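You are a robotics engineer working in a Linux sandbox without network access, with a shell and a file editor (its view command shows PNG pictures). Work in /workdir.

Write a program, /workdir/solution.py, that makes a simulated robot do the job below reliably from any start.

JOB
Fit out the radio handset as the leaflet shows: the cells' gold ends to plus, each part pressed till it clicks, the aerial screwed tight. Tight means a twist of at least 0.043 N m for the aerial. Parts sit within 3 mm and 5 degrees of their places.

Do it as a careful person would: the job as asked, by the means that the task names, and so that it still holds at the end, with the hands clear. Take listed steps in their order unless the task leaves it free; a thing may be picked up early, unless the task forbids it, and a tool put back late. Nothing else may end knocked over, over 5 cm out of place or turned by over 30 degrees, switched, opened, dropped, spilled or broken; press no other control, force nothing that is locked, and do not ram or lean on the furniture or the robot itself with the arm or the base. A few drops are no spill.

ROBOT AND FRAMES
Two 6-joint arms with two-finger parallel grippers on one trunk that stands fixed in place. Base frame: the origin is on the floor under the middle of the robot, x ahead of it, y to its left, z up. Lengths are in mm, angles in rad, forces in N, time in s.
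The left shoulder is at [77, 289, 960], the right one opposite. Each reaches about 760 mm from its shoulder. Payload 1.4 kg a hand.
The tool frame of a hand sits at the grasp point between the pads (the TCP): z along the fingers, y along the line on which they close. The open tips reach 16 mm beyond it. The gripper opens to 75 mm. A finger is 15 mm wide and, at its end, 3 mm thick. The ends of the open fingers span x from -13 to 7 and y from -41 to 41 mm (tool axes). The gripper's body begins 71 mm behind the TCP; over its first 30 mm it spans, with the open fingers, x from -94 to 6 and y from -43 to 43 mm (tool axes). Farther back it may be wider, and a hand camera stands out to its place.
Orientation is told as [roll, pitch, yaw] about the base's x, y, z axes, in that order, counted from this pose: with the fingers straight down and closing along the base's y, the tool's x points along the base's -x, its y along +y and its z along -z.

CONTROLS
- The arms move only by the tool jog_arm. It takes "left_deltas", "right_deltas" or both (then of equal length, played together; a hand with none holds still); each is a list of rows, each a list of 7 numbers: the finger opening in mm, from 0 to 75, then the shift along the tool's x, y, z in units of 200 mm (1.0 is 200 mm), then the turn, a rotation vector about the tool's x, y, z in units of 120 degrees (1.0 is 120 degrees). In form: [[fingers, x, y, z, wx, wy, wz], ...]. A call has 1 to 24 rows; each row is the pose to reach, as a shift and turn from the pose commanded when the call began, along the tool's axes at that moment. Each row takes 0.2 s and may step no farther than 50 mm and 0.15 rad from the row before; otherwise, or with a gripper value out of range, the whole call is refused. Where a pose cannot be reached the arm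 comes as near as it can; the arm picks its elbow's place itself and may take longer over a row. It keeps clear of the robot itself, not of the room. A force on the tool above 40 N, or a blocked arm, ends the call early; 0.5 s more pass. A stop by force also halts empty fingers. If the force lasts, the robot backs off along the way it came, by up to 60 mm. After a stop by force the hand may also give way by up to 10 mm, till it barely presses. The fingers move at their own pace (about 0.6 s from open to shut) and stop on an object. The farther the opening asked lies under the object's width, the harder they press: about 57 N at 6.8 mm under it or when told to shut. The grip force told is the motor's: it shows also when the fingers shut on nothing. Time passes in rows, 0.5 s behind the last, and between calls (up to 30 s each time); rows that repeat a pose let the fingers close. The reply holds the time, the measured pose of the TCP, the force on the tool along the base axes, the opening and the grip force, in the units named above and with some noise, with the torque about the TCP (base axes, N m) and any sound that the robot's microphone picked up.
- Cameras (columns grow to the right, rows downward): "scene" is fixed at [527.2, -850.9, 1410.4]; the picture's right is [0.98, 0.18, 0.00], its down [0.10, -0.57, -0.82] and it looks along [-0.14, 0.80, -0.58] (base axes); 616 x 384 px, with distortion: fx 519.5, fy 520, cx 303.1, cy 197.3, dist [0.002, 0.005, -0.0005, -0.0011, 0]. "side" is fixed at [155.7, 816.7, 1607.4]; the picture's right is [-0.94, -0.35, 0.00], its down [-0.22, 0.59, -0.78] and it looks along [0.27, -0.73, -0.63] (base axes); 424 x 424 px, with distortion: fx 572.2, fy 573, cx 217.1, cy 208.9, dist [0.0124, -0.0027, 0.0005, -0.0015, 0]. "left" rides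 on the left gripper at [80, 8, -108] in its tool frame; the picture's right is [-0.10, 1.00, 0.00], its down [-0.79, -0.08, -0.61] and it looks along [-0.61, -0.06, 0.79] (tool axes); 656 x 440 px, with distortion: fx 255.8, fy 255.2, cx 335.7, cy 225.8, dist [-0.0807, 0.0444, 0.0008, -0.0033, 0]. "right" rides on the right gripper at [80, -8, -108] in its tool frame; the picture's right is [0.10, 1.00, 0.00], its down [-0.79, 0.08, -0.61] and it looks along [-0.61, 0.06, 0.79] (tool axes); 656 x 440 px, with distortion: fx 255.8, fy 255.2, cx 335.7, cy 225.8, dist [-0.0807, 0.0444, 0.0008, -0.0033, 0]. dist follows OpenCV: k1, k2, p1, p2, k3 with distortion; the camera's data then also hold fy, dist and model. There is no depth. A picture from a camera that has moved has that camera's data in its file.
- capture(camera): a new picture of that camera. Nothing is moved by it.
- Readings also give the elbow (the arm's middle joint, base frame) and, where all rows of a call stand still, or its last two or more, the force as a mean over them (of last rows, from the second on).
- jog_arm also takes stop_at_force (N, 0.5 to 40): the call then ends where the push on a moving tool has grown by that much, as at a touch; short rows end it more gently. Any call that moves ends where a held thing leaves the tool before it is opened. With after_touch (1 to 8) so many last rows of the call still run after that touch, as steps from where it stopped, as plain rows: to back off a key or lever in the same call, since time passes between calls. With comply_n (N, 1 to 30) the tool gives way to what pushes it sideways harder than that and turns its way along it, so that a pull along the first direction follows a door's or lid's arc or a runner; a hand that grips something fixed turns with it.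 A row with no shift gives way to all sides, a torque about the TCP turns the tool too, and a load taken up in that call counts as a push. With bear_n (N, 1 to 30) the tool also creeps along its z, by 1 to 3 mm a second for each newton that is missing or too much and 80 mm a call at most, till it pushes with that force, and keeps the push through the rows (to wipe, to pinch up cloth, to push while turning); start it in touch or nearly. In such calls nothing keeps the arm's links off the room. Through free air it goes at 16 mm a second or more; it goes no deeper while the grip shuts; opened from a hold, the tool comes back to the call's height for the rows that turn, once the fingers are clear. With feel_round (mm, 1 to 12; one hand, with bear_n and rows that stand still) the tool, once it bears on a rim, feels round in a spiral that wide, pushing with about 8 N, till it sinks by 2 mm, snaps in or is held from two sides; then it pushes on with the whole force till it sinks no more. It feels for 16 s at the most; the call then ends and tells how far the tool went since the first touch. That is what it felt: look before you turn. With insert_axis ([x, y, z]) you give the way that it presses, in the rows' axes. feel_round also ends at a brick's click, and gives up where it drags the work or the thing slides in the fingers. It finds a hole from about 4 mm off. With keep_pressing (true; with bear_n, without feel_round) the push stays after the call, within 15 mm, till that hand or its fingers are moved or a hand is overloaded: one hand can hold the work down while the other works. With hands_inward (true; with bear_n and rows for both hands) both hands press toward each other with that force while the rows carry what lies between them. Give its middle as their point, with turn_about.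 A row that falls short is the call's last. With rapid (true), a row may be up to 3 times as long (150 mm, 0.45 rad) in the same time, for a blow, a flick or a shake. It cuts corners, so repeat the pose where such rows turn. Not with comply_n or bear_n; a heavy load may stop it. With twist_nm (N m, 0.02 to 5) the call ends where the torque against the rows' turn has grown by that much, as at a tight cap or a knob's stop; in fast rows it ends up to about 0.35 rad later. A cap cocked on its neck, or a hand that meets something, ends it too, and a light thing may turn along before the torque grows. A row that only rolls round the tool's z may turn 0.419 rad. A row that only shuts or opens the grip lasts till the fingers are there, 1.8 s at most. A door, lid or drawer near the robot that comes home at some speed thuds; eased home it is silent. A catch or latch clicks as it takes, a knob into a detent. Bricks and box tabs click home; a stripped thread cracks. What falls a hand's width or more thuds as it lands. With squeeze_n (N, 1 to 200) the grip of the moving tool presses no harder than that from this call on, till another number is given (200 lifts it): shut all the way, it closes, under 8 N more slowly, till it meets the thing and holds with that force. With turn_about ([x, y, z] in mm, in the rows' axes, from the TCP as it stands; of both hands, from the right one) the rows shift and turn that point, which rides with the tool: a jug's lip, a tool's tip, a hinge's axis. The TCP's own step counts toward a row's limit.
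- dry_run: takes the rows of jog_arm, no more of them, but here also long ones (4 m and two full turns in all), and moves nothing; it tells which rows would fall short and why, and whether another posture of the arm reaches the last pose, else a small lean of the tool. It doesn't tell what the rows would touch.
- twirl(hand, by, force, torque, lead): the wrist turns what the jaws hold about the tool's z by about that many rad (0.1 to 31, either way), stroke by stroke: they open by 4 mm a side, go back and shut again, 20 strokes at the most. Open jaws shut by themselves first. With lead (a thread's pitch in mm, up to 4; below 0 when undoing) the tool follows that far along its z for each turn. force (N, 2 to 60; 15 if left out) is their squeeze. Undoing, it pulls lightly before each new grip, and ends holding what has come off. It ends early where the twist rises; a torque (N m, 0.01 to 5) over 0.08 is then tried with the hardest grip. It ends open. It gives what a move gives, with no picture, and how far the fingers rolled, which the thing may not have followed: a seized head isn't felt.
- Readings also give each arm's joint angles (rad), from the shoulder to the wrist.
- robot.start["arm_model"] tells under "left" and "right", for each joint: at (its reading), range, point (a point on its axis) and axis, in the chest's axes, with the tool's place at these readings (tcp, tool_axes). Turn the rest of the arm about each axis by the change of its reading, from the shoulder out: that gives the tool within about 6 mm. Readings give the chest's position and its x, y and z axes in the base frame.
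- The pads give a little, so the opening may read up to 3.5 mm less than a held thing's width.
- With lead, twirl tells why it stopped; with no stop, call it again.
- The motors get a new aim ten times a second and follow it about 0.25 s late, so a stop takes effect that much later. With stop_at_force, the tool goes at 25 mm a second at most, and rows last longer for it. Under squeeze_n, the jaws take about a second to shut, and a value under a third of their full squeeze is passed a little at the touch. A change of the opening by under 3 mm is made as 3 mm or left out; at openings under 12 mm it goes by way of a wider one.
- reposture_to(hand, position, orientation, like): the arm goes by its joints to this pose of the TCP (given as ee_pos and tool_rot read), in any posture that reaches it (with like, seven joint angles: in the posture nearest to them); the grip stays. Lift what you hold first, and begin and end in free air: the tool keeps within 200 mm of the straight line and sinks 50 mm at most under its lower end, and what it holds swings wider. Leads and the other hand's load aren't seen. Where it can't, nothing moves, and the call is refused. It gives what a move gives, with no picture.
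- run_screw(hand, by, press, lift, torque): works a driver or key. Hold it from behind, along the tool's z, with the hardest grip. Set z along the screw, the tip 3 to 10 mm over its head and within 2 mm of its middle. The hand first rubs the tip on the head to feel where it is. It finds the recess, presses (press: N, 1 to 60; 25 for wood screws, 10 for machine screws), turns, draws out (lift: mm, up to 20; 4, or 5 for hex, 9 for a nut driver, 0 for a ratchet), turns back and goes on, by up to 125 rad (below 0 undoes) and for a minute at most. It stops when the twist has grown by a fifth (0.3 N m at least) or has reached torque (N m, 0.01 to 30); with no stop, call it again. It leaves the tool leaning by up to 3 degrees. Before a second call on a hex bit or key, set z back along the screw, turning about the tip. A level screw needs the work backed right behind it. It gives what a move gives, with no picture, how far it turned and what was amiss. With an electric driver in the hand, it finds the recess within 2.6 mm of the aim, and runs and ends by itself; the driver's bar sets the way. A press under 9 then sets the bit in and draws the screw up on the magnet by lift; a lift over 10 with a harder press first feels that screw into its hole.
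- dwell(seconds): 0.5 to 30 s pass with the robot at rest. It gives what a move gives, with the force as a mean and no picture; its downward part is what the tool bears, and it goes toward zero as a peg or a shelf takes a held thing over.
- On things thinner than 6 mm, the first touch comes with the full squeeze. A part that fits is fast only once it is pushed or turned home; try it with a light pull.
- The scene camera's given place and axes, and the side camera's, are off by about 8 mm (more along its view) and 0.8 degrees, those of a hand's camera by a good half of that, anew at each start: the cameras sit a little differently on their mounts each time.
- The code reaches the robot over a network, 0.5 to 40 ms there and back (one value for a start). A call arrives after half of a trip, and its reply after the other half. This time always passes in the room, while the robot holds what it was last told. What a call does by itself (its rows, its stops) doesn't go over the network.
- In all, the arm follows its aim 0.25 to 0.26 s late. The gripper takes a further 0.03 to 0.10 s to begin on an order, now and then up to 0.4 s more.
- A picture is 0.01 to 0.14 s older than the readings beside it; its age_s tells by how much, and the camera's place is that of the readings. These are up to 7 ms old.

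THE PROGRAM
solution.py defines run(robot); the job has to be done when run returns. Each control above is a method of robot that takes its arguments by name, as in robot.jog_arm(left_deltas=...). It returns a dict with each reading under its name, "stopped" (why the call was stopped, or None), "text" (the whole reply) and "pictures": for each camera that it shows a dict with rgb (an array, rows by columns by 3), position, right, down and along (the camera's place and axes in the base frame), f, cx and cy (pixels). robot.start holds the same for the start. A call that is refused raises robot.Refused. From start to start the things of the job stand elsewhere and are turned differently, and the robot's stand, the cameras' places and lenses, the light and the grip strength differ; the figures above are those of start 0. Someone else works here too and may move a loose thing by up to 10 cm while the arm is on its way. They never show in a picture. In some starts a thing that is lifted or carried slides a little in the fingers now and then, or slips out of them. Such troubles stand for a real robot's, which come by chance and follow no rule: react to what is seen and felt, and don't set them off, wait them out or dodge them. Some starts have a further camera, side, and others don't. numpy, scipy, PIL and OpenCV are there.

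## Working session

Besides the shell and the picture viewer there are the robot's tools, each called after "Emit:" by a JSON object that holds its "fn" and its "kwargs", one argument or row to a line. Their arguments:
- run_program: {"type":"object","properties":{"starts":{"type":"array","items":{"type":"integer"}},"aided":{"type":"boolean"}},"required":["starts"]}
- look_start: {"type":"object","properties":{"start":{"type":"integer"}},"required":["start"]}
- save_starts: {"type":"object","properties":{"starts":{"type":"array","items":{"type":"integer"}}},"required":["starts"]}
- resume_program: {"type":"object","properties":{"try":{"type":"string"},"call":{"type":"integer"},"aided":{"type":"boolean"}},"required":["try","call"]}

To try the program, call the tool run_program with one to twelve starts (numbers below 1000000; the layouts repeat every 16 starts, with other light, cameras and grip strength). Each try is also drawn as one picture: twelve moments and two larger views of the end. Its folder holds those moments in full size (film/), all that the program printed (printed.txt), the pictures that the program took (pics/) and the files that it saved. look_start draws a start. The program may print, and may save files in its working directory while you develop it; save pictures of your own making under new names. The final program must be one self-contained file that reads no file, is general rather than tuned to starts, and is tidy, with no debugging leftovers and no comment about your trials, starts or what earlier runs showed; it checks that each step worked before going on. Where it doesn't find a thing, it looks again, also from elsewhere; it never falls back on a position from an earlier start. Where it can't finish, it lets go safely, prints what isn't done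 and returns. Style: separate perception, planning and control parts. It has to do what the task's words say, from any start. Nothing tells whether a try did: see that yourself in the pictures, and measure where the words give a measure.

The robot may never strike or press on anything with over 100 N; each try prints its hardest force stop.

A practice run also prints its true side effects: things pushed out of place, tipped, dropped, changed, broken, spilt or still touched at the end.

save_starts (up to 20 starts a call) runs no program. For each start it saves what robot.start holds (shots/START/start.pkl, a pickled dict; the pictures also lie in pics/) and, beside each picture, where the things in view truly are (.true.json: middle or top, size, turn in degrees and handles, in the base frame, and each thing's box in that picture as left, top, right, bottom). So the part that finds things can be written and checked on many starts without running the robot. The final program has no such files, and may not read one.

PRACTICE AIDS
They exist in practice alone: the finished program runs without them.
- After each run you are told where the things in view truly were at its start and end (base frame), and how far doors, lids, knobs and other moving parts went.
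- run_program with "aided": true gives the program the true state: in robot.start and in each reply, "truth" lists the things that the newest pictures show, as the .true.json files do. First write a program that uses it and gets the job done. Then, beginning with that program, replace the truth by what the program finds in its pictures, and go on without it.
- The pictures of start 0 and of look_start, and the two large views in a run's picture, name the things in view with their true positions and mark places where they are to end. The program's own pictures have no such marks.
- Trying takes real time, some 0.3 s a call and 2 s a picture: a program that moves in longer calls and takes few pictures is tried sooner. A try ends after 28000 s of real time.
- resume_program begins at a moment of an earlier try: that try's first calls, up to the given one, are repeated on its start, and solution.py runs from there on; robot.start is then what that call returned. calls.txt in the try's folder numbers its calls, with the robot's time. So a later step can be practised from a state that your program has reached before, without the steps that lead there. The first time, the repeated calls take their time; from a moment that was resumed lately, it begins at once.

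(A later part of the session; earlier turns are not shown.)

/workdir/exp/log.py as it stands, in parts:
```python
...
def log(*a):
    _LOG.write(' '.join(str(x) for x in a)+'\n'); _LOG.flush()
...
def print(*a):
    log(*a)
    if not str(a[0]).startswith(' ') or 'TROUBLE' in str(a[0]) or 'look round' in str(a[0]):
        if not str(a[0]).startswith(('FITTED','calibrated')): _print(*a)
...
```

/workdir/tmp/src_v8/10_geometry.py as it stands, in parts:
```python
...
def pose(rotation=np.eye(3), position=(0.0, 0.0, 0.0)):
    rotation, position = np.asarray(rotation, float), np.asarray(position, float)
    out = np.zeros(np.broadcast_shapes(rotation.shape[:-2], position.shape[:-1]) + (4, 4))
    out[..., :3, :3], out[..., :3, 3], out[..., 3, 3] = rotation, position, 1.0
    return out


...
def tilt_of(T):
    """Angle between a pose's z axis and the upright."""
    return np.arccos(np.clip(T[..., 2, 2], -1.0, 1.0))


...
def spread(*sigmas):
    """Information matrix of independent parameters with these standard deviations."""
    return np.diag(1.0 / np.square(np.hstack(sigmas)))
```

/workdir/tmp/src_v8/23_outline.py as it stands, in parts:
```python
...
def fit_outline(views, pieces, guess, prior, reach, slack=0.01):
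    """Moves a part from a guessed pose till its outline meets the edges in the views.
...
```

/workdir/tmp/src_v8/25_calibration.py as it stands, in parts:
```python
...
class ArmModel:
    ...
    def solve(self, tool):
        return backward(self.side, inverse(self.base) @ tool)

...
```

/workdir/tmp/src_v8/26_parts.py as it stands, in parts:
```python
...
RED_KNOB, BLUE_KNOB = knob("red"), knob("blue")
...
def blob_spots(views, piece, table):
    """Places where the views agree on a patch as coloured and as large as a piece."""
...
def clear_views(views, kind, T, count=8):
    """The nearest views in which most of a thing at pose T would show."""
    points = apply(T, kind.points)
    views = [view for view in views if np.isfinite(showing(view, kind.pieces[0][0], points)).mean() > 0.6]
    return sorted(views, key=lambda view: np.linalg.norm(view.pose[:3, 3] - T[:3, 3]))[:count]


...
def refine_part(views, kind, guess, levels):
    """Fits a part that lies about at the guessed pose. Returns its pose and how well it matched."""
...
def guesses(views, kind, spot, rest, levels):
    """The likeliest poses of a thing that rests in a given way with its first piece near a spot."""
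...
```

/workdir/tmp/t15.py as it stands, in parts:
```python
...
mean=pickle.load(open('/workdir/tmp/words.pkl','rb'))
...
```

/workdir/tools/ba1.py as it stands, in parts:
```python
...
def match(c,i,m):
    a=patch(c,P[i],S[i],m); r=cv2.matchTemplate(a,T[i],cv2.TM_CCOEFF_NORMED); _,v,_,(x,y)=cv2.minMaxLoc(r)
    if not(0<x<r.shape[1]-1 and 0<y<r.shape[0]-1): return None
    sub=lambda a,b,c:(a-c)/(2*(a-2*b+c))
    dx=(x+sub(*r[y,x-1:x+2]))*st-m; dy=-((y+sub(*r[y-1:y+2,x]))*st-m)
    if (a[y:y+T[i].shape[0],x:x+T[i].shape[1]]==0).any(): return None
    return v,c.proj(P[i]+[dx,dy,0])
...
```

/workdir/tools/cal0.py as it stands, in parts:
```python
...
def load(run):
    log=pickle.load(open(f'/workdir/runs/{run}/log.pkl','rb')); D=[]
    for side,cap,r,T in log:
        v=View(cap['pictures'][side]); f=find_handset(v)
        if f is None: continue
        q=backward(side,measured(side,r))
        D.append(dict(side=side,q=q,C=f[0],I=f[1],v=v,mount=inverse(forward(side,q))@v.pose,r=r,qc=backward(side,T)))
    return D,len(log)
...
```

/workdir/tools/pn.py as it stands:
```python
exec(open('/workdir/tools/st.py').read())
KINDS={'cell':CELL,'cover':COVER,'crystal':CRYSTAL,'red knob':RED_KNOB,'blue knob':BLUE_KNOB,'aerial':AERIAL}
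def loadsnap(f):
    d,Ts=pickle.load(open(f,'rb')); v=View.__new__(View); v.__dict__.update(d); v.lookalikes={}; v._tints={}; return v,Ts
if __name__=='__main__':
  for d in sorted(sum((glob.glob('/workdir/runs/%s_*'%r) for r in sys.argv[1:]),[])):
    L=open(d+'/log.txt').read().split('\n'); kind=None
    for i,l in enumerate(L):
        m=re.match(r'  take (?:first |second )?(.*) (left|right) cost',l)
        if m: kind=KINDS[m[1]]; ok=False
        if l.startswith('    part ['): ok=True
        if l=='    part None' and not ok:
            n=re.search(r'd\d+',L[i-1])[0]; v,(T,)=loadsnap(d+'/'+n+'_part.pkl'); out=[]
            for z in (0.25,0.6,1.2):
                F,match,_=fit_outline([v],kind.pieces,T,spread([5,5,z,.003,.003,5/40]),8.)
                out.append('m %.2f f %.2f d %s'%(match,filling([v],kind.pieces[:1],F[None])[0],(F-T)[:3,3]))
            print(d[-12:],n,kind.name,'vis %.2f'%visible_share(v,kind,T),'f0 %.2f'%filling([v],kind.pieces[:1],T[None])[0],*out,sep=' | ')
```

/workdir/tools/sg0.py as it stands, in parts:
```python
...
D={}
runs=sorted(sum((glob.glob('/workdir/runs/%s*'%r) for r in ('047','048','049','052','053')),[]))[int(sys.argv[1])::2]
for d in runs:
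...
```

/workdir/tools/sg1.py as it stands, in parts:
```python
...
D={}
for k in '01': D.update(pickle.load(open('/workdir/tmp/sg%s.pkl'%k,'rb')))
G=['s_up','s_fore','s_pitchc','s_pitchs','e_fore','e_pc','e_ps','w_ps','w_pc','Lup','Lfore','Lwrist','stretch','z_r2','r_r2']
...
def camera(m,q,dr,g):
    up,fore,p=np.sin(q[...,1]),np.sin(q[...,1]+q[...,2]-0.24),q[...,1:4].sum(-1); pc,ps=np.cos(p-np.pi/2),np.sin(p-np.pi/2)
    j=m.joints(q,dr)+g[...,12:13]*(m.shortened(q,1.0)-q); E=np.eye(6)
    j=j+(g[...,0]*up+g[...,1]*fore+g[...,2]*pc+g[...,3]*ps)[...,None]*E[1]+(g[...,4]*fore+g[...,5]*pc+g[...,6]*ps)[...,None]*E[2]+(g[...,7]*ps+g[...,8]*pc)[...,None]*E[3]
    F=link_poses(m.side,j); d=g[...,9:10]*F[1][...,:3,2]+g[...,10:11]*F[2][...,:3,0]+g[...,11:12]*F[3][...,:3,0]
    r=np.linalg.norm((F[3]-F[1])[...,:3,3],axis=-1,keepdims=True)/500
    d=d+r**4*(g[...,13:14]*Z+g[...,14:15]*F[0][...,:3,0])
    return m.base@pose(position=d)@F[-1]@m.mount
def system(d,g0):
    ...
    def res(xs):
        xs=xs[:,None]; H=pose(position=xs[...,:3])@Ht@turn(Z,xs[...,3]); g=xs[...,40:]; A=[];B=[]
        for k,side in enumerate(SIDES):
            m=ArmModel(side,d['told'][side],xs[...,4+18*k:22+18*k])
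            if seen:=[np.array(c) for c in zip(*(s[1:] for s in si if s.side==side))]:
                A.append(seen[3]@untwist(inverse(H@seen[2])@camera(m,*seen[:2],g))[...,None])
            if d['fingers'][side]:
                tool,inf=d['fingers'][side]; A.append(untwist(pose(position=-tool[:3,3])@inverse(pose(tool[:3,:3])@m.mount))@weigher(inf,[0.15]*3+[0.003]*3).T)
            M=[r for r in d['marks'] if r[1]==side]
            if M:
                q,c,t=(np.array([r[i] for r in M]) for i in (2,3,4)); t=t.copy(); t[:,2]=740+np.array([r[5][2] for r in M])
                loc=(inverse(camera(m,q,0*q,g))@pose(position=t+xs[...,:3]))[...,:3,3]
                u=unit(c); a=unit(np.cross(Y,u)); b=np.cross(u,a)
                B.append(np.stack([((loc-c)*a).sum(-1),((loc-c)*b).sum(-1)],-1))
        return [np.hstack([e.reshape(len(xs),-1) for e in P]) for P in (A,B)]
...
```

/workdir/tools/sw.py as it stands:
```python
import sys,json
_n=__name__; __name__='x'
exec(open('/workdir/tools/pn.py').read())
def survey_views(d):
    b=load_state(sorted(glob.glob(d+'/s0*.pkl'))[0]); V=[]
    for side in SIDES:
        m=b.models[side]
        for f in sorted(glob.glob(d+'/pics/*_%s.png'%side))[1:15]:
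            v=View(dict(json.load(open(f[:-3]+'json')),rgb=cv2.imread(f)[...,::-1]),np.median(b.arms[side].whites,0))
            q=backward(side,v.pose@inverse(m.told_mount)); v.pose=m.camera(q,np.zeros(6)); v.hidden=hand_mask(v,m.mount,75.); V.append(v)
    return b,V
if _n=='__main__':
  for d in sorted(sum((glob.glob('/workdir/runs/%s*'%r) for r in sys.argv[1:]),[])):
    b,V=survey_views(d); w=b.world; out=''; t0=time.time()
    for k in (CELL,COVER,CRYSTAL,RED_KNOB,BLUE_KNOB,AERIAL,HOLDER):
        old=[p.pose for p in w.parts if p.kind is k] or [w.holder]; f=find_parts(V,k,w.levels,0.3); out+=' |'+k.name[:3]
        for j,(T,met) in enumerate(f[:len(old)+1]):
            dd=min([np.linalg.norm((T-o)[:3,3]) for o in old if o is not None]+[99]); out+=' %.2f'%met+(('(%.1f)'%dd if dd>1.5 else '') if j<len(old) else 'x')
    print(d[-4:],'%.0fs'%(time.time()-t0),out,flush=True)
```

```bash
cd /workdir && export OMP_NUM_THREADS=1 && sed "s/('047','048','049','052','053')/('056',)/; s/tmp\/sg%s.pkl/tmp\/sgb%s.pkl/" tools/sg0.py > tmp/sg0b.py && (python3 tmp/sg0b.py 0 | tail -1 & python3 tmp/sg0b.py 1 | tail -1; wait) && python3 - <<'E'
s=open('/workdir/tools/sg1.py').read()
s=s.replace("for k in '01':","for k in ('0','1','b0','b1'):")
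s=s.replace("B.append(np.stack([((loc-c)*a).sum(-1),((loc-c)*b).sum(-1)],-1))","B.append(np.stack([((loc-c)*a).sum(-1),((loc-c)*b).sum(-1),(camera(m,q,0*q,g)@pose(position=c))[...,2,3]-t[:,2]-xs[...,2]],-1))")
open('/workdir/tools/sg1.py','w').write(s)
E
python3 tools/sg1.py && cat > tools/sg3.py <<'E'
import pickle,re,numpy as np
np.set_printoptions(precision=2,suppress=True,linewidth=220)
G=['s_up','s_fore','s_pitchc','s_pitchs','e_fore','e_pc','e_ps','w_ps','w_pc','Lup','Lfore','Lwrist','stretch','z_r2','r_r2']
GS=np.array([.05]*9+[5,5,5,1,10,10])
S=pickle.load(open('/workdir/tmp/sgS.pkl','rb'))
for k,s in S.items():
    hs={}; cur=None; seen=set()
    for l in open('/workdir/runs/%s/log.txt'%k):
        m=re.match(r'  take (.*) (left|right) cost',l)
        if m: cur=None if m[1] in seen else m[1]; seen.add(m[1])
        m=re.match(r'    (?:sunk) \[.*? (\S+)\] \[.*?\] \[.*? (\S+)\]',l)
        if m and cur: hs.setdefault(cur,[]).append((float(m[1]),float(m[2])))
        m=re.match(r'    10 \[.*? (\S+)\] \[.*?\] \[.*? (\S+)\]',l)
    b=s['b'].reshape(-1,3); w=np.ones_like(b); w[:,2]=0; w[:,0]=.3
    for i,r in enumerate(s['M']):
        last=i+1==len(s['M']) or s['M'][i+1][6]
        if last and r[0] in hs:
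            h=hs[r[0]]; nom=dict(cover=(1,None),crystal=(1,6.2),aerial=(3.3,8.5)).get(r[0],(1,9.2))
            e=np.median([x[0] for x in h[:-1]])-nom[1] if len(h)>2 and nom[1] else h[-1][0]-nom[0] if h[-1][1]>2.9 else 99
            if abs(e)<5.5: b[i,2]-=e; w[i,2]=2.5 if len(h)>2 else 1.5
    s['w']=w.ravel()
def fit(Bm,wl=1.0):
    Hs=Bm.T@np.diag(1/GS**2)@Bm; bs=np.zeros(len(Hs))
    for s in S.values():
        J=np.vstack([s['JA'],s['JB']]); r=np.r_[s['a'],s['b']]; w=np.r_[1/(1+s['a']**2/4),wl*s['w']/(1+s['b']**2/25)]
        Jx,Jg=J[:,:40],J[:,40:]@Bm; P=np.diag(1/s['sig']**2)
        Hxx=Jx.T*w@Jx+P; Hxg=Jx.T*w@Jg; bx=Jx.T*w@r+P@s['x']
        Hs=Hs+Jg.T*w@Jg-Hxg.T@np.linalg.solve(Hxx,Hxg); bs+=Jg.T*w@r-Hxg.T@np.linalg.solve(Hxx,bx)
    c=-np.linalg.solve(Hs,bs); return c,np.sqrt(np.diag(np.linalg.inv(Hs))),-bs@c
def predict(g):
    out=[]
    for k,s in S.items():
        w=1/(1+s['a']**2/4); Jx=s['JA'][:,:40]; P=np.diag(1/s['sig']**2); Hx=Jx.T*w@Jx+P
        dx=-np.linalg.solve(Hx,Jx.T*w@(s['a']+s['JA'][:,40:]@g)+P@s['x'])
        b=(s['b']+s['JB']@np.r_[dx,g]).reshape(-1,3)
        for r,e,t in zip(s['M'],b,s['w'].reshape(-1,3)):
            B=np.array([60,300 if r[1]=='left' else -300]); R=np.linalg.norm(r[4][:2]-B); z=s['x'][4:10] if r[1]=='left' else s['x'][22:28]
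            out.append((R,R-np.linalg.norm(s['H'][:2,3]-B),*e,t[2],r[1]=='left',int(k.split('start')[1]),*r[2],*z*1000))
    return np.array(out)
def report(g):
    o=predict(g)
    for o,c in ((o,3),(o[o[:,5]>0],4)):
        print('   rms %.2f'%np.sqrt((o[:,c]**2).mean(0)),'  by dR:',*['%.1f±%.1f(%d)'%(o[k,c].mean(),o[k,c].std(),k.sum()) for lo,hi in ((-400,-150),(-150,-50),(-50,50),(50,130),(130,200),(200,400)) for k in [(o[:,1]>lo)&(o[:,1]<=hi)]])
if __name__=='__main__':
    report(0*GS); o=predict(0*GS); o=o[(o[:,5]>0)&(o[:,0]>520)]; print(o[np.argsort(o[:,0])][:,[0,1,3,4,5,6,7,9,10,11,12,13,17,18]])
    for sel in [[i] for i in (0,2,9,10,12,13,14)]+[[0,1,2,4,5],[0,2,13,14],list(range(len(G)))]:
        Bm=np.eye(len(G))[:,sel]; c,sd,gain=fit(Bm); k=np.where(GS[sel]<.1,1000,1)
        print([G[i] for i in sel],c*k,'gain %.0f'%gain); report(Bm@c)
E
python3 tools/sg3.py
```

```text
/workdir/runs/056_start268 18 16
/workdir/runs/056_start252 19 16
   rms 1.02   by dR: -0.2±1.2(96) 0.1±0.9(147) 0.0±0.8(227) -0.1±0.8(105) 0.2±1.3(97) -0.6±1.1(50)
   rms 1.11   by dR: 0.4±0.5(7) -0.2±0.9(35) -0.2±0.6(40) -0.3±1.2(30) 0.0±0.9(17) 1.2±3.1(5)
[[521.1  -29.15  -0.47  -0.38   1.5    0.    27.     0.86   1.39   0.42   1.49  -0.17  78.77  -3.82]
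 [521.1  -29.15  -0.59   1.2    1.5    0.   219.     0.86   1.39   0.41   1.57  -0.    80.79  -4.66]
 [536.03  21.72   0.5   -0.07   1.5    0.    21.     1.02   1.16   0.55   1.61   0.08   5.98  -7.72]
 [536.03  21.72   0.32   0.61   1.5    0.    37.     1.04   1.13   0.58   1.64   0.16   4.21  -8.06]
 [536.28 178.68  -0.57   1.11   1.5    1.   236.     1.15   0.88   0.78   1.46  -0.41  73.15   0.55]
 [536.28 178.68  -0.59   0.93   1.5    1.   268.     1.14   0.91   0.76   1.46  -0.41  72.34  -2.16]
 [536.28 178.68  -0.81  -0.93   1.5    1.   252.     1.15   0.88   0.78   1.46  -0.4   69.8   -2.02]
 [536.28 178.68   0.19  -0.68   1.5    1.   220.     1.16   0.86   0.79   1.46  -0.4   72.86  -1.94]
 [544.71 -18.79  -0.29   0.21   1.5    1.    34.     0.98   1.3    0.34   1.55  -0.02 -18.56   9.08]
 [544.71 -18.79   0.02   0.03   1.5    1.   210.     0.98   1.31   0.34   1.56  -0.01 -21.49  10.11]
 [546.94  25.49   1.71  -1.38   1.5    0.   208.     0.97   1.3    0.37   1.54  -0.08 -28.76 -27.2 ]
 [546.94  25.49   1.58  -1.44   1.5    0.    48.     0.98   1.3    0.37   1.53  -0.11 -24.43 -26.51]
 [548.51  43.42   0.58  -0.81   1.5    0.   217.     1.     1.25   0.41   1.53  -0.05 -45.79  12.12]
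 [548.51  43.42   0.17   0.04   1.5    0.    25.     1.     1.25   0.41   1.58   0.04 -46.98  11.31]
 [549.03  88.78  -0.62  -2.88   1.5    1.   211.     1.17   0.89   0.72   1.64   0.25 -36.84  10.03]
 [556.19  42.63   0.01  -0.53   1.5    0.   216.     1.1    1.01   0.62   1.69   0.36  31.56   6.15]
 [557.69 119.37   0.25  -0.49   1.5    1.   221.     1.12   0.96   0.67   1.78   0.54  55.23   1.8 ]
 [557.69 119.37  -0.54   0.     1.5    1.   237.     1.12   0.96   0.67   1.78   0.54  56.06   1.39]
 [560.25 128.55  -0.37   0.24   1.5    1.    27.     1.14   0.94   0.64   1.62   0.12  21.31 -36.21]
 [560.25 128.55  -0.38   0.01   1.5    1.   219.     1.14   0.94   0.64   1.6    0.08  17.04 -35.58]
 [563.62  68.52   0.46  -0.68   1.5    1.   209.     1.09   0.95   0.67   1.59   0.13  32.07   8.63]
 [563.62  68.52   0.3   -0.38   1.5    1.    33.     1.09   0.96   0.66   1.57   0.09  30.98   7.13]
 [564.49  73.24  -0.64  -5.16   1.5    1.    23.     1.12   1.     0.61   1.92   0.65  18.78 -12.8 ]
 [564.49  73.24  -0.38  -0.66   1.5    1.   215.     1.12   1.01   0.6    1.92   0.65  18.85 -11.48]
 [564.49  73.24  -1.08   0.56   1.5    1.   231.     1.11   1.01   0.6    1.93   0.65  19.68 -12.2 ]
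 [570.9  110.64   0.21   0.12   1.5    1.   227.     1.06   1.07   0.51   1.6    0.14 -37.85  11.  ]
 [570.9  110.64   0.08   0.47   1.5    1.   211.     1.07   1.07   0.51   1.54   0.05 -36.84  10.03]
 [570.9  110.64   0.04  -0.24   1.5    1.   243.     1.04   1.12   0.48   1.49  -0.03 -37.2   11.13]
 [571.28  38.16  -0.35   0.57   1.5    1.   223.     1.04   1.1    0.47   1.6    0.04 -10.89  -5.4 ]
 [579.12  77.16  -0.63  -0.48   1.5    1.   222.     1.12   0.99   0.5    1.83   0.57  75.21  39.93]
 [583.1   61.65   0.97  -0.99   1.5    0.   208.     1.17   0.92   0.57   1.45  -0.25 -28.76 -27.2 ]
 [583.1   61.65   1.39  -1.92   1.5    0.    48.     1.16   0.93   0.56   1.45  -0.26 -24.43 -26.51]
 [584.44  39.35  -1.08  -1.09   1.5    1.    25.     1.05   1.14   0.32   1.69   0.18 102.61 -43.8 ]
 [587.33 -49.02   0.14  -0.37   1.5    0.   134.     1.05   1.16   0.32   1.76   0.28 -25.59 -12.83]
 [587.33 -49.02   0.75  -0.93   1.5    0.   214.     1.05   1.16   0.32   1.77   0.3  -27.71 -11.61]
 [587.33 -49.02   0.41  -1.06   1.5    0.    86.     1.06   1.14   0.34   1.78   0.31 -29.1  -12.78]
 [592.76  87.67   0.04   0.37   1.5    0.   217.     1.25   0.72   0.71   1.47  -0.17 -45.79  12.12]
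 [592.76  87.67  -0.14   0.07   1.5    0.    25.     1.24   0.74   0.69   1.55  -0.03 -46.98  11.31]
 [592.76  87.67  -0.5    0.71   1.5    0.   233.     1.23   0.76   0.68   1.58   0.02 -46.03  12.23]
 [601.3  243.69  -1.71   2.69   2.5    1.    60.     1.21   0.83   0.5    1.54  -0.07  72.2    1.21]
 [601.3  243.69  -2.37   3.     2.5    1.   268.     1.18   0.87   0.49   1.6    0.02  72.34  -2.16]
 [601.3  243.69  -2.23   2.98   2.5    1.   236.     1.18   0.86   0.49   1.57  -0.02  73.15   0.55]
 [601.3  243.69  -2.56  -4.95   1.5    1.   220.     1.25   0.74   0.54   1.56  -0.04  72.86  -1.94]
 [601.3  243.69  -2.01   2.22   2.5    1.   252.     1.18   0.88   0.48   1.54  -0.07  69.8   -2.02]
 [604.42  82.62  -0.66   1.78   2.5    1.   244.     1.21   0.84   0.5    1.52  -0.    68.24  29.07]
 [605.88 133.93   0.42  -0.01   1.5    0.   226.     1.26   0.72   0.65   1.5   -0.   -32.35  37.75]
 [605.88 133.93   0.78  -0.42   1.5    0.   210.     1.27   0.7    0.67   1.55   0.07 -30.42  38.32]
 [634.02 133.88   0.29  -0.56   1.5    1.   134.     1.23   0.84   0.37   1.56   0.03  48.6   10.74]
 [634.02 133.88   0.09  -0.17   1.5    1.    86.     1.25   0.81   0.39   1.64   0.13  42.1    8.29]
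 [634.02 133.88   0.54  -1.17   1.5    1.    70.     1.24   0.84   0.36   1.53  -0.    43.52   8.96]
 [642.7  170.76   1.02  -0.92   1.5    0.    34.     1.26   0.8    0.38   1.19  -0.33 -27.22  37.95]
 [642.7  170.76   1.48  -1.42   1.5    0.   210.     1.29   0.74   0.43   1.17  -0.37 -30.42  38.32]
 [642.7  170.76   0.47  -0.18   1.5    0.   226.     1.3    0.73   0.44   1.16  -0.38 -32.35  37.75]]
['s_up'] [0.39] gain 3
   rms 1.01   by dR: -0.2±1.2(96) 0.1±0.9(147) 0.0±0.8(227) -0.0±0.8(105) 0.3±1.3(97) -0.5±1.1(50)
   rms 1.11   by dR: 0.4±0.5(7) -0.2±0.9(35) -0.2±0.6(40) -0.3±1.2(30) -0.1±0.9(17) 1.0±3.1(5)
['s_pitchc'] [0.22] gain 2
   rms 1.02   by dR: -0.2±1.2(96) 0.1±0.9(147) 0.0±0.8(227) -0.0±0.8(105) 0.3±1.3(97) -0.6±1.1(50)
   rms 1.11   by dR: 0.4±0.5(7) -0.2±0.9(35) -0.2±0.6(40) -0.3±1.2(30) -0.0±0.9(17) 1.1±3.1(5)
['Lup'] [-0.14] gain 4
   rms 1.01   by dR: -0.2±1.2(96) 0.1±0.9(147) 0.0±0.8(227) -0.1±0.8(105) 0.2±1.3(97) -0.7±1.1(50)
   rms 1.11   by dR: 0.4±0.5(7) -0.2±0.9(35) -0.1±0.6(40) -0.2±1.2(30) 0.1±0.9(17) 1.3±3.1(5)
['Lfore'] [-0.05] gain 0
   rms 1.02   by dR: -0.2±1.2(96) 0.1±0.9(147) 0.0±0.8(227) -0.1±0.8(105) 0.2±1.3(97) -0.6±1.1(50)
   rms 1.11   by dR: 0.4±0.5(7) -0.2±0.9(35) -0.2±0.6(40) -0.3±1.2(30) 0.0±0.9(17) 1.2±3.1(5)
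['stretch'] [0.01] gain 0
   rms 1.02   by dR: -0.2±1.2(96) 0.1±0.9(147) 0.0±0.8(227) -0.1±0.8(105) 0.2±1.3(97) -0.6±1.1(50)
   rms 1.11   by dR: 0.4±0.5(7) -0.2±0.9(35) -0.2±0.6(40) -0.3±1.2(30) 0.0±0.9(17) 1.2±3.1(5)
['z_r2'] [-0.02] gain 0
   rms 1.02   by dR: -0.2±1.2(96) 0.1±0.9(147) 0.0±0.8(227) -0.1±0.8(105) 0.2±1.3(97) -0.6±1.1(50)
   rms 1.11   by dR: 0.4±0.5(7) -0.2±0.9(35) -0.2±0.6(40) -0.3±1.2(30) 0.0±0.9(17) 1.2±3.1(5)
['r_r2'] [-0.09] gain 1
   rms 1.01   by dR: -0.2±1.2(96) 0.1±0.9(147) 0.0±0.8(227) -0.1±0.8(105) 0.2±1.3(97) -0.6±1.1(50)
   rms 1.11   by dR: 0.4±0.5(7) -0.2±0.9(35) -0.2±0.6(40) -0.3±1.2(30) 0.0±0.9(17) 1.2±3.1(5)
['s_up', 's_fore', 's_pitchc', 'e_fore', 'e_pc'] [ 0.52  0.37 -0.15  0.53  0.51] gain 12
   rms 1.01   by dR: -0.3±1.2(96) 0.1±0.9(147) 0.1±0.8(227) 0.0±0.7(105) 0.4±1.3(97) -0.4±1.1(50)
   rms 1.11   by dR: 0.5±0.5(7) -0.2±0.9(35) -0.2±0.6(40) -0.4±1.2(30) -0.2±0.9(17) 0.9±3.1(5)
['s_up', 's_pitchc', 'z_r2', 'r_r2'] [ 0.6   0.29  0.13 -0.03] gain 9
   rms 1.01   by dR: -0.2±1.2(96) 0.2±0.9(147) 0.1±0.8(227) 0.0±0.7(105) 0.4±1.3(97) -0.4±1.1(50)
   rms 1.12   by dR: 0.4±0.5(7) -0.3±0.9(35) -0.3±0.6(40) -0.4±1.2(30) -0.2±0.9(17) 0.9±3.1(5)
['s_up', 's_fore', 's_pitchc', 's_pitchs', 'e_fore', 'e_pc', 'e_ps', 'w_ps', 'w_pc', 'Lup', 'Lfore', 'Lwrist', 'stretch', 'z_r2', 'r_r2'] [  2.15  13.69  -3.59  -9.72 -14.66   7.27  18.34   0.42   0.09  -0.05  -0.69   0.75   0.02   1.4    0.6 ] gain 209
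   rms 0.95   by dR: -0.1±1.1(96) 0.2±0.9(147) 0.0±0.8(227) -0.0±0.7(105) 0.2±1.2(97) -0.6±0.9(50)
   rms 1.08   by dR: 0.7±0.5(7) 0.0±0.9(35) -0.1±0.6(40) -0.3±1.2(30) -0.0±0.8(17) 0.8±3.1(5)
```

```bash
cd /workdir && python3 - <<'E'
__name__='x'
exec(open('/workdir/tools/sw.py').read())
b,V=survey_views('/workdir/runs/056_start244'); w=b.world; k=RED_KNOB
for spot in blob_spots(V,k.pieces[0],w.table):
    near=clear_views(V,k,pose(position=spot)); print('spot',spot,len(near))
    if np.linalg.norm(spot[:2]-(495,205))>30: continue
    print(np.array([v.pose[:3,3] for v in near]))
    for i,rest in enumerate(k.rests):
        for g in guesses(near,k,spot,rest,w.levels):
            T,met=refine_part(V,k,g,w.levels); F=fit_outline(clear_views(V,k,g),k.pieces,g,spread([6,6,2.],[.05,.05,.3]),6.,1.)[0]; print(i,g[:3,3],F[:3,3],T[:3,3],round(np.degrees(tilt_of(T))),round(met,3))
E
grep -h 'found' runs/04[789]*/log.txt runs/05*/log.txt | awk '{$1=$1};1' | sed 's/\[ /[/' | python3 -c "
import sys,re,collections
c=collections.Counter()
for l in sys.stdin:
    m=re.match(r'found (.*) \[\S+ \S+ (\S+)\] tilt (\d+)',l)
    if m: c[m[1],int(round(float(m[2])/4)*4),int(round(int(m[3])/10)*10)]+=1
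print(sorted(c.items()))"
```

```text
spot [495.7 206.1 751.5] 8
[[ 276.0   95.8  992.1]
 [ 289.8  107.2 1045.5]
 [ 274.6  210.5 1059.6]
 [ 284.6  188.0 1066.5]
 [ 285.8    8.3 1012.5]
 [ 288.2   73.2 1062.0]
 [ 236.6  168.5 1081.6]
 [ 233.1   59.1 1071.6]]
0 [492.7 206.1 750.6] [492.4 205.6 753.0] [494.4 206.1 750.6] 0 0.935
0 [492.7 203.1 758.6] [491.0 204.9 755.0] [488.9 203.8 758.2] 0 1.0
1 [498.7 206.1 750.6] [494.1 206.1 752.6] [494.1 206.1 752.6] 172 0.833
1 [492.7 206.1 758.6] [492.2 205.3 755.2] [492.2 205.3 755.2] 172 0.873
2 [498.3 208.7 748.7] [494.0 207.0 752.0] [495.6 206.7 748.9] 84 0.529
2 [495.2 205.8 756.7] [494.8 206.0 752.1] [497.2 206.6 748.7] 84 0.608
spot [ 603.9 -323.5  747.4] 8
spot [ 737.1 -139.5  794.9] 8
spot [747.7 -43.4 808.5] 8
spot [ 620.1 -320.7  743.9] 8
spot [ 594.9 -332.5  745.3] 8
spot [ 525.9 -401.5  752.5] 8
spot [ 593.4 -314.5  752.9] 8
spot [ 530.9 -411.6  750.3] 8
[(('aerial', 772, 90), 1), (('aerial', 796, 0), 33), (('aerial', 800, 0), 20), (('blue knob', 748, 0), 31), (('blue knob', 752, 0), 13), (('blue knob', 780, 0), 1), (('blue knob', 780, 180), 8), (('cell', 740, 10), 1), (('cell', 744, 0), 26), (('cell', 744, 10), 2), (('cell', 748, 0), 38), (('cell', 752, 10), 1), (('cell', 784, 10), 1), (('cover', 748, 0), 16), (('cover', 752, 0), 24), (('crystal', 740, 90), 8), (('crystal', 744, 90), 34), (('red knob', 748, 0), 30), (('red knob', 752, 0), 11), (('red knob', 760, 0), 1)]
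```

```bash
cd /workdir && wc -l src/*.py && cat src/26_parts.py
```

```text
    14 src/00_head.py
   162 src/10_geometry.py
   143 src/20_view.py
   163 src/21_handset.py
   109 src/23_outline.py
    24 src/24_hand.py
   138 src/25_calibration.py
   224 src/26_parts.py
    96 src/27_room.py
    54 src/30_survey.py
   260 src/31_clearance.py
   310 src/32_holds.py
   231 src/40_arm.py
   195 src/45_bench.py
   377 src/50_job.py
  2500 total
# ======================================================================================
# Perception: the loose parts. A part's frame lies at its middle, turned like the handset's
# when the part is in its seat.
# ======================================================================================

class Kind:
    """A sort of thing: its convex, coloured pieces and the ways it can rest on a level top."""

    def __init__(self, name, pieces, rests, axis=None):
        self.name, self.pieces, self.axis = name, pieces, axis
        self.solids = [points for _, points in pieces]
        self.points = np.vstack(self.solids)
        self.half = np.abs(self.points).max(0)
        self.rests = [shift(z=-apply(T, self.points)[:, 2].min()) @ T for T in rests]

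    def foot(self, T):
        return apply(T, self.points)[..., 2].min(-1)


def lying(points):
    return points[:, [2, 0, 1]]


def knob(colour):
    return Kind(colour + " knob", [(colour, lathe((-10.1, 7.2), (9.0, 7.2))),
                                   (colour, lathe((4.9, 8.75), (9.3, 8.75), (10.1, 7.95)))],
                [np.eye(4), turn(X, np.pi), turn(X, np.pi / 2 - 0.1)], Z)


CELL = Kind("cell", [("green", lying(lathe((-24.5, 7), (8, 7)))), ("gold", lying(lathe((8, 7), (24.5, 7))))],
            [np.eye(4)], X)
COVER = Kind("cover", [("black", block((-32.4, 32.4), (-26.9, 26.9), (-11.25, 11.25)))], [np.eye(4)])
CRYSTAL = Kind("crystal", [("orange", block((-8, 8), (-4, 4), (-12, 12)))],
               [turn(X, np.pi / 2), np.eye(4), turn(Y, np.pi / 2)])
RED_KNOB, BLUE_KNOB = knob("red"), knob("blue")
AERIAL = Kind("aerial", [("dark", lathe((-50, 7.25), (-23.3, 7.25), (-18, 2.8))),
                         ("dark", lathe((44.3, 3.3), (49, 3.3), (50, 2.3))), (None, lathe((-18, 2.4), (44, 2.4)))],
              [np.eye(4), turn(X, np.pi / 2 + 0.055)], Z)
HOLDER = Kind("holder", [("wood", block((-38, 38), (-75, 75), (-4, 4)))], [np.eye(4)])


def showing(view, colour, points):
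    """For each point 1 where the view shows this colour, 0 where another, NaN where nothing."""
    pixels = view.project(points).reshape(-1, 2)
    inside = view.inside(pixels)
    columns, rows = np.int32(np.where(inside[:, None], pixels + 0.5, 0)).T
    seen = inside & (view.blind_to(colour)[rows, columns] == 0)
    return np.where(seen, view.mask(colour)[rows, columns] / 255, np.nan).reshape(points.shape[:-1])


def mean_seen(values, axis):
    """Mean of the values that are not NaN, taken lower where they are few."""
    return np.nansum(values, axis) / (np.isfinite(values).sum(axis) + 0.3)


def blob_spots(views, piece, table):
    """Places where the views agree on a patch as coloured and as large as a piece."""
    colour, points = piece
    sizes = np.sort(np.ptp(points, axis=0))
    least, most = 0.3 * sizes[0] * sizes[1], 2.6 * sizes[1] * sizes[2]
    heights, tracks = table + np.arange(2.0, 70.0, 3.0), []
    for view in views:
        _, _, stats, middles = cv2.connectedComponentsWithStats(view.mask(colour) & ~view.blind_to(colour))
        areas, middles = stats[1:, 4][stats[1:, 4] > 15], middles[1:][stats[1:, 4] > 15]
        if len(areas):
            track = np.stack([view.on_level(middles, height) for height in heights], 1)
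            local = apply(inverse(view.pose), track[:, 3])
            areas = areas * local[:, 2] ** 3 / np.linalg.norm(local, axis=1) / view.focal.prod()
            tracks += list(track[(areas > least) & (areas < most) & (np.linalg.norm(local, axis=1) < 700)])
    if not tracks:
        return []
    tracks = np.array(tracks)
    agreed = mean_seen(np.array([showing(view, colour, tracks) for view in views]), 0)
    weights = (agreed >= agreed.max(1, keepdims=True) - 0.03) * np.exp(-(heights - table) / 30)
    places = (tracks * weights[..., None]).sum(1) / weights.sum(1, keepdims=True)
    places, spots = places[agreed.max(1) > 0.55], []
    while len(places):
        near = np.linalg.norm(places[:, None] - places, axis=-1) < 6 + 0.25 * sizes[2]
        group = near[near.sum(1).argmax()]
        spots.append(np.median(places[group], 0))
        places = places[~group]
    return spots


def clear_views(views, kind, T, count=8):
    """The nearest views in which most of a thing at pose T would show."""
    points = apply(T, kind.points)
    views = [view for view in views if np.isfinite(showing(view, kind.pieces[0][0], points)).mean() > 0.6]
    return sorted(views, key=lambda view: np.linalg.norm(view.pose[:3, 3] - T[:3, 3]))[:count]


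def filling(views, pieces, poses):
    """How well the pieces' colours fill their shapes at each of these poses."""
    shares = []
    for colour, points in filter(operator.itemgetter(0), pieces):
        points = points[::max(1, len(points) // 12)]
        inner = np.vstack([points.mean(0) + share * (points - points.mean(0)) for share in (0.4, 0.8)])
        shares.append(mean_seen(np.array([showing(view, colour, apply(poses, inner)) for view in views]), (0, 2)))
    return 0.5 * (np.mean(shares, 0) + np.min(shares, 0))


def settled(kind, T, levels):
    """The nearest pose in which the thing rests on one of these levels, if there is one nearby."""
    for rest, level in itertools.product(kind.rests, levels):
        up, wanted = T[2, :3], rest[2, :3]
        if kind.axis is None:
            wanted = np.abs(wanted) * np.where(up < 0, -1, 1)
        else:
            along = wanted @ kind.axis
            wanted = along * kind.axis + np.sqrt(max(1 - along ** 2, 0)) * unit(up - (up @ kind.axis) * kind.axis)
        if up @ wanted > np.cos(0.13) and T[2, 3] - level - rest[2, 3] < 4:
            level_pose = T @ turn(np.cross(wanted, up), 1.0)
            level_pose[2, 3] = level + rest[2, 3]
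            return level_pose
    return None


def refine_part(views, kind, guess, levels):
    """Fits a part that lies about at the guessed pose. Returns its pose and how well it matched."""
    views, reach = clear_views(views, kind, guess), max(6.0, 0.25 * kind.half[:2].max())
    if not views:
        return guess, 0.0
    T, met, _ = fit_outline(views, kind.pieces, guess, spread([reach, reach, 2.0], [0.05, 0.05, 0.3]), reach, 1.0)
    level_pose = settled(kind, T, levels)
    if level_pose is not None:
        T, met, _ = fit_outline(views, kind.pieces, level_pose, spread([3, 3, 0.3], [0.003, 0.003, 0.1]), 3.0, 1.0)
    return T, met * min(1.0, filling(views, kind.pieces, T[None])[0] / 0.75)


def guesses(views, kind, spot, rest, levels):
    """The likeliest poses of a thing that rests in a given way with its first piece near a spot."""
    upright = kind.axis is not None and abs(rest[2, :3] @ kind.axis) > 0.9
    turns = turn(Z, np.linspace(0, 2 * np.pi, 1 if upright else 36, endpoint=False))
    turned = pose(position=spot) @ turns @ pose(rest[:3, :3]) @ pose(position=-kind.pieces[0][1].mean(0))
    lifts = np.array(levels) - kind.foot(turned[0])
    for lift in [*lifts[(lifts > -12) & (lifts < 14)], *[0.0] * int(lifts.max() < -3)]:
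        poses = pose(position=block((-3, 0, 3), (-3, 0, 3), (lift,)))[:, None] @ turned
        fills = filling(views, kind.pieces, poses.reshape(-1, 4, 4)).reshape(poses.shape[:2])
        best = fills.max(0).argmax()
        for k in [best, (best + 9) % 36] if kind.axis is None else [best]:
            if fills[:, k].max() > max(0.45, fills.max() - 0.15):
                yield poses[fills[:, k].argmax(), k]


def find_parts(views, kind, levels, least=0.45):
    """Poses of all things of a kind in the views, the best match first; levels start with the table's."""
    found = []
    for spot in blob_spots(views, kind.pieces[0], levels[0]):
        near = clear_views(views, kind, pose(position=spot))
        for index, rest in enumerate(kind.rests if near else ()):
            fits = [refine_part(views, kind, guess, levels) for guess in guesses(near, kind, spot, rest, levels)]
            found += [(T, met - 0.04 * (index > 0)) for T, met in fits]
    return distinct(found, least)


def find_fallen_aerial(views, levels, level_at, least):
    """As find_parts, for an aerial that lies or leans: its base and its tip are dark spots so far apart."""
    base_piece, tip_piece = AERIAL.pieces[:2]
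    base_height, tip_height, found = base_piece[1][:, 2].mean(), tip_piece[1][:, 2].mean(), []
    for base, tip in itertools.product(*(blob_spots(views, piece, levels[0]) for piece in (base_piece, tip_piece))):
        way = tip - np.append(base[:2], level_at(base) + AERIAL.half[0])
        if abs(np.linalg.norm(way) - (tip_height - base_height)) < 14:
            lying = turn(unit(np.cross(Z, way)), np.arccos(unit(way)[2]))
            found.append(refine_part(views, AERIAL, pose(position=tip) @ lying @ shift(z=-tip_height), levels))
    return distinct(found, least)


def distinct(found, least):
    """Of poses with their matches those that match well enough and are not the same as a better one."""
    kept = []
    for T, met in sorted(found, key=lambda fit: -fit[1]):
        if met > least and all(np.linalg.norm((T - other)[:3, 3]) > 13 for other, _ in kept):
            kept.append((T, met))
    return kept


def visible_share(view, kind, T):
    """How much of a part at pose T the view would show."""
    colour, points = kind.pieces[0]
    points = np.vstack([points, (points + points.mean(0)) / 2])
    return np.isfinite(showing(view, colour, apply(T, points))).mean()


def spot_part(view, kind, rough, doubt):
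    """The pose of a part that rests within doubt mm of a rough pose, from one near view; None if it is not there."""
    T, match, _ = fit_outline([view], kind.pieces, rough, spread([doubt, doubt, 0.25, 0.003, 0.003, doubt / 40]),
                              2 + 1.2 * doubt)
    seen = visible_share(view, kind, T) > 0.55 and match + 0.4 * filling([view], kind.pieces[:1], T[None])[0] > 0.65
    return T if seen else None


def fit_held_part(view, kind, held, slides):
    """How well a held part fits the view, its pose, and whether it has slipped. It is taken to sit about at held
    unless it fits far better after a slide in these directions or a swing between the pads."""
    play = np.diag(np.square([0.6, 0.4, 0.6, 0.01, 0.015, 0.01]))
    slips = np.array([np.append(2.5 * slide * (1, 0, 1), np.zeros(3)) for slide in slides]
                     + [0.05 * np.append(np.cross(Y, held[:3, 3] - 10 * Z), Y)])
    T, match, _ = fit_outline([view], kind.pieces, held, np.linalg.inv(play), 2.0)
    fits = [(match, T, False)]
    for reach in (3.0, 7.0, 12.0):
        T, match, _ = fit_outline([view], kind.pieces, held, np.linalg.inv(play + slips.T @ slips), reach)
        fits.append((match - 0.15 - 0.01 * np.linalg.norm((T - held)[:3, 3]), T, True))
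    #D log("      fits", [round(float(f[0]), 2) for f in fits])
    return max(fits, key=operator.itemgetter(0))


def spot_held_part(view, mount, kind, held, slides):
    """A held part's pose in the tool frame, and whether it has slipped; None if it does not show."""
    match, T, slipped = fit_held_part(view.placed(mount), kind, held, slides)
    return (T, slipped) if match > 0.35 else None


def find_held_part(view, mount, kind, held, down):
    """The pose in the tool frame of a part that has slid far down between the pads; None if it does not show."""
    view, pad = view.placed(mount), np.array([0.0, 0.0, TIP - 6])
    slid = pose(position=np.arange(0, 2 * kind.half.max(), 3.0)[:, None] * unit(down * (1, 0, 1))) @ held
    swings = pose(position=pad) @ turn(Y, np.radians(np.arange(-45, 46, 3))) @ pose(position=-pad)
    poses = (swings[:, None] @ slid).reshape(-1, 4, 4)
    fills = filling([view], kind.pieces[:1], poses) + 0.3 * filling([view], kind.pieces, poses)
    match, T, _ = max((fit_held_part(view, kind, guess, [down]) for guess in poses[np.argsort(-fills)[:6]]),
                      key=operator.itemgetter(0))
    return T if match > 0.45 else None
```

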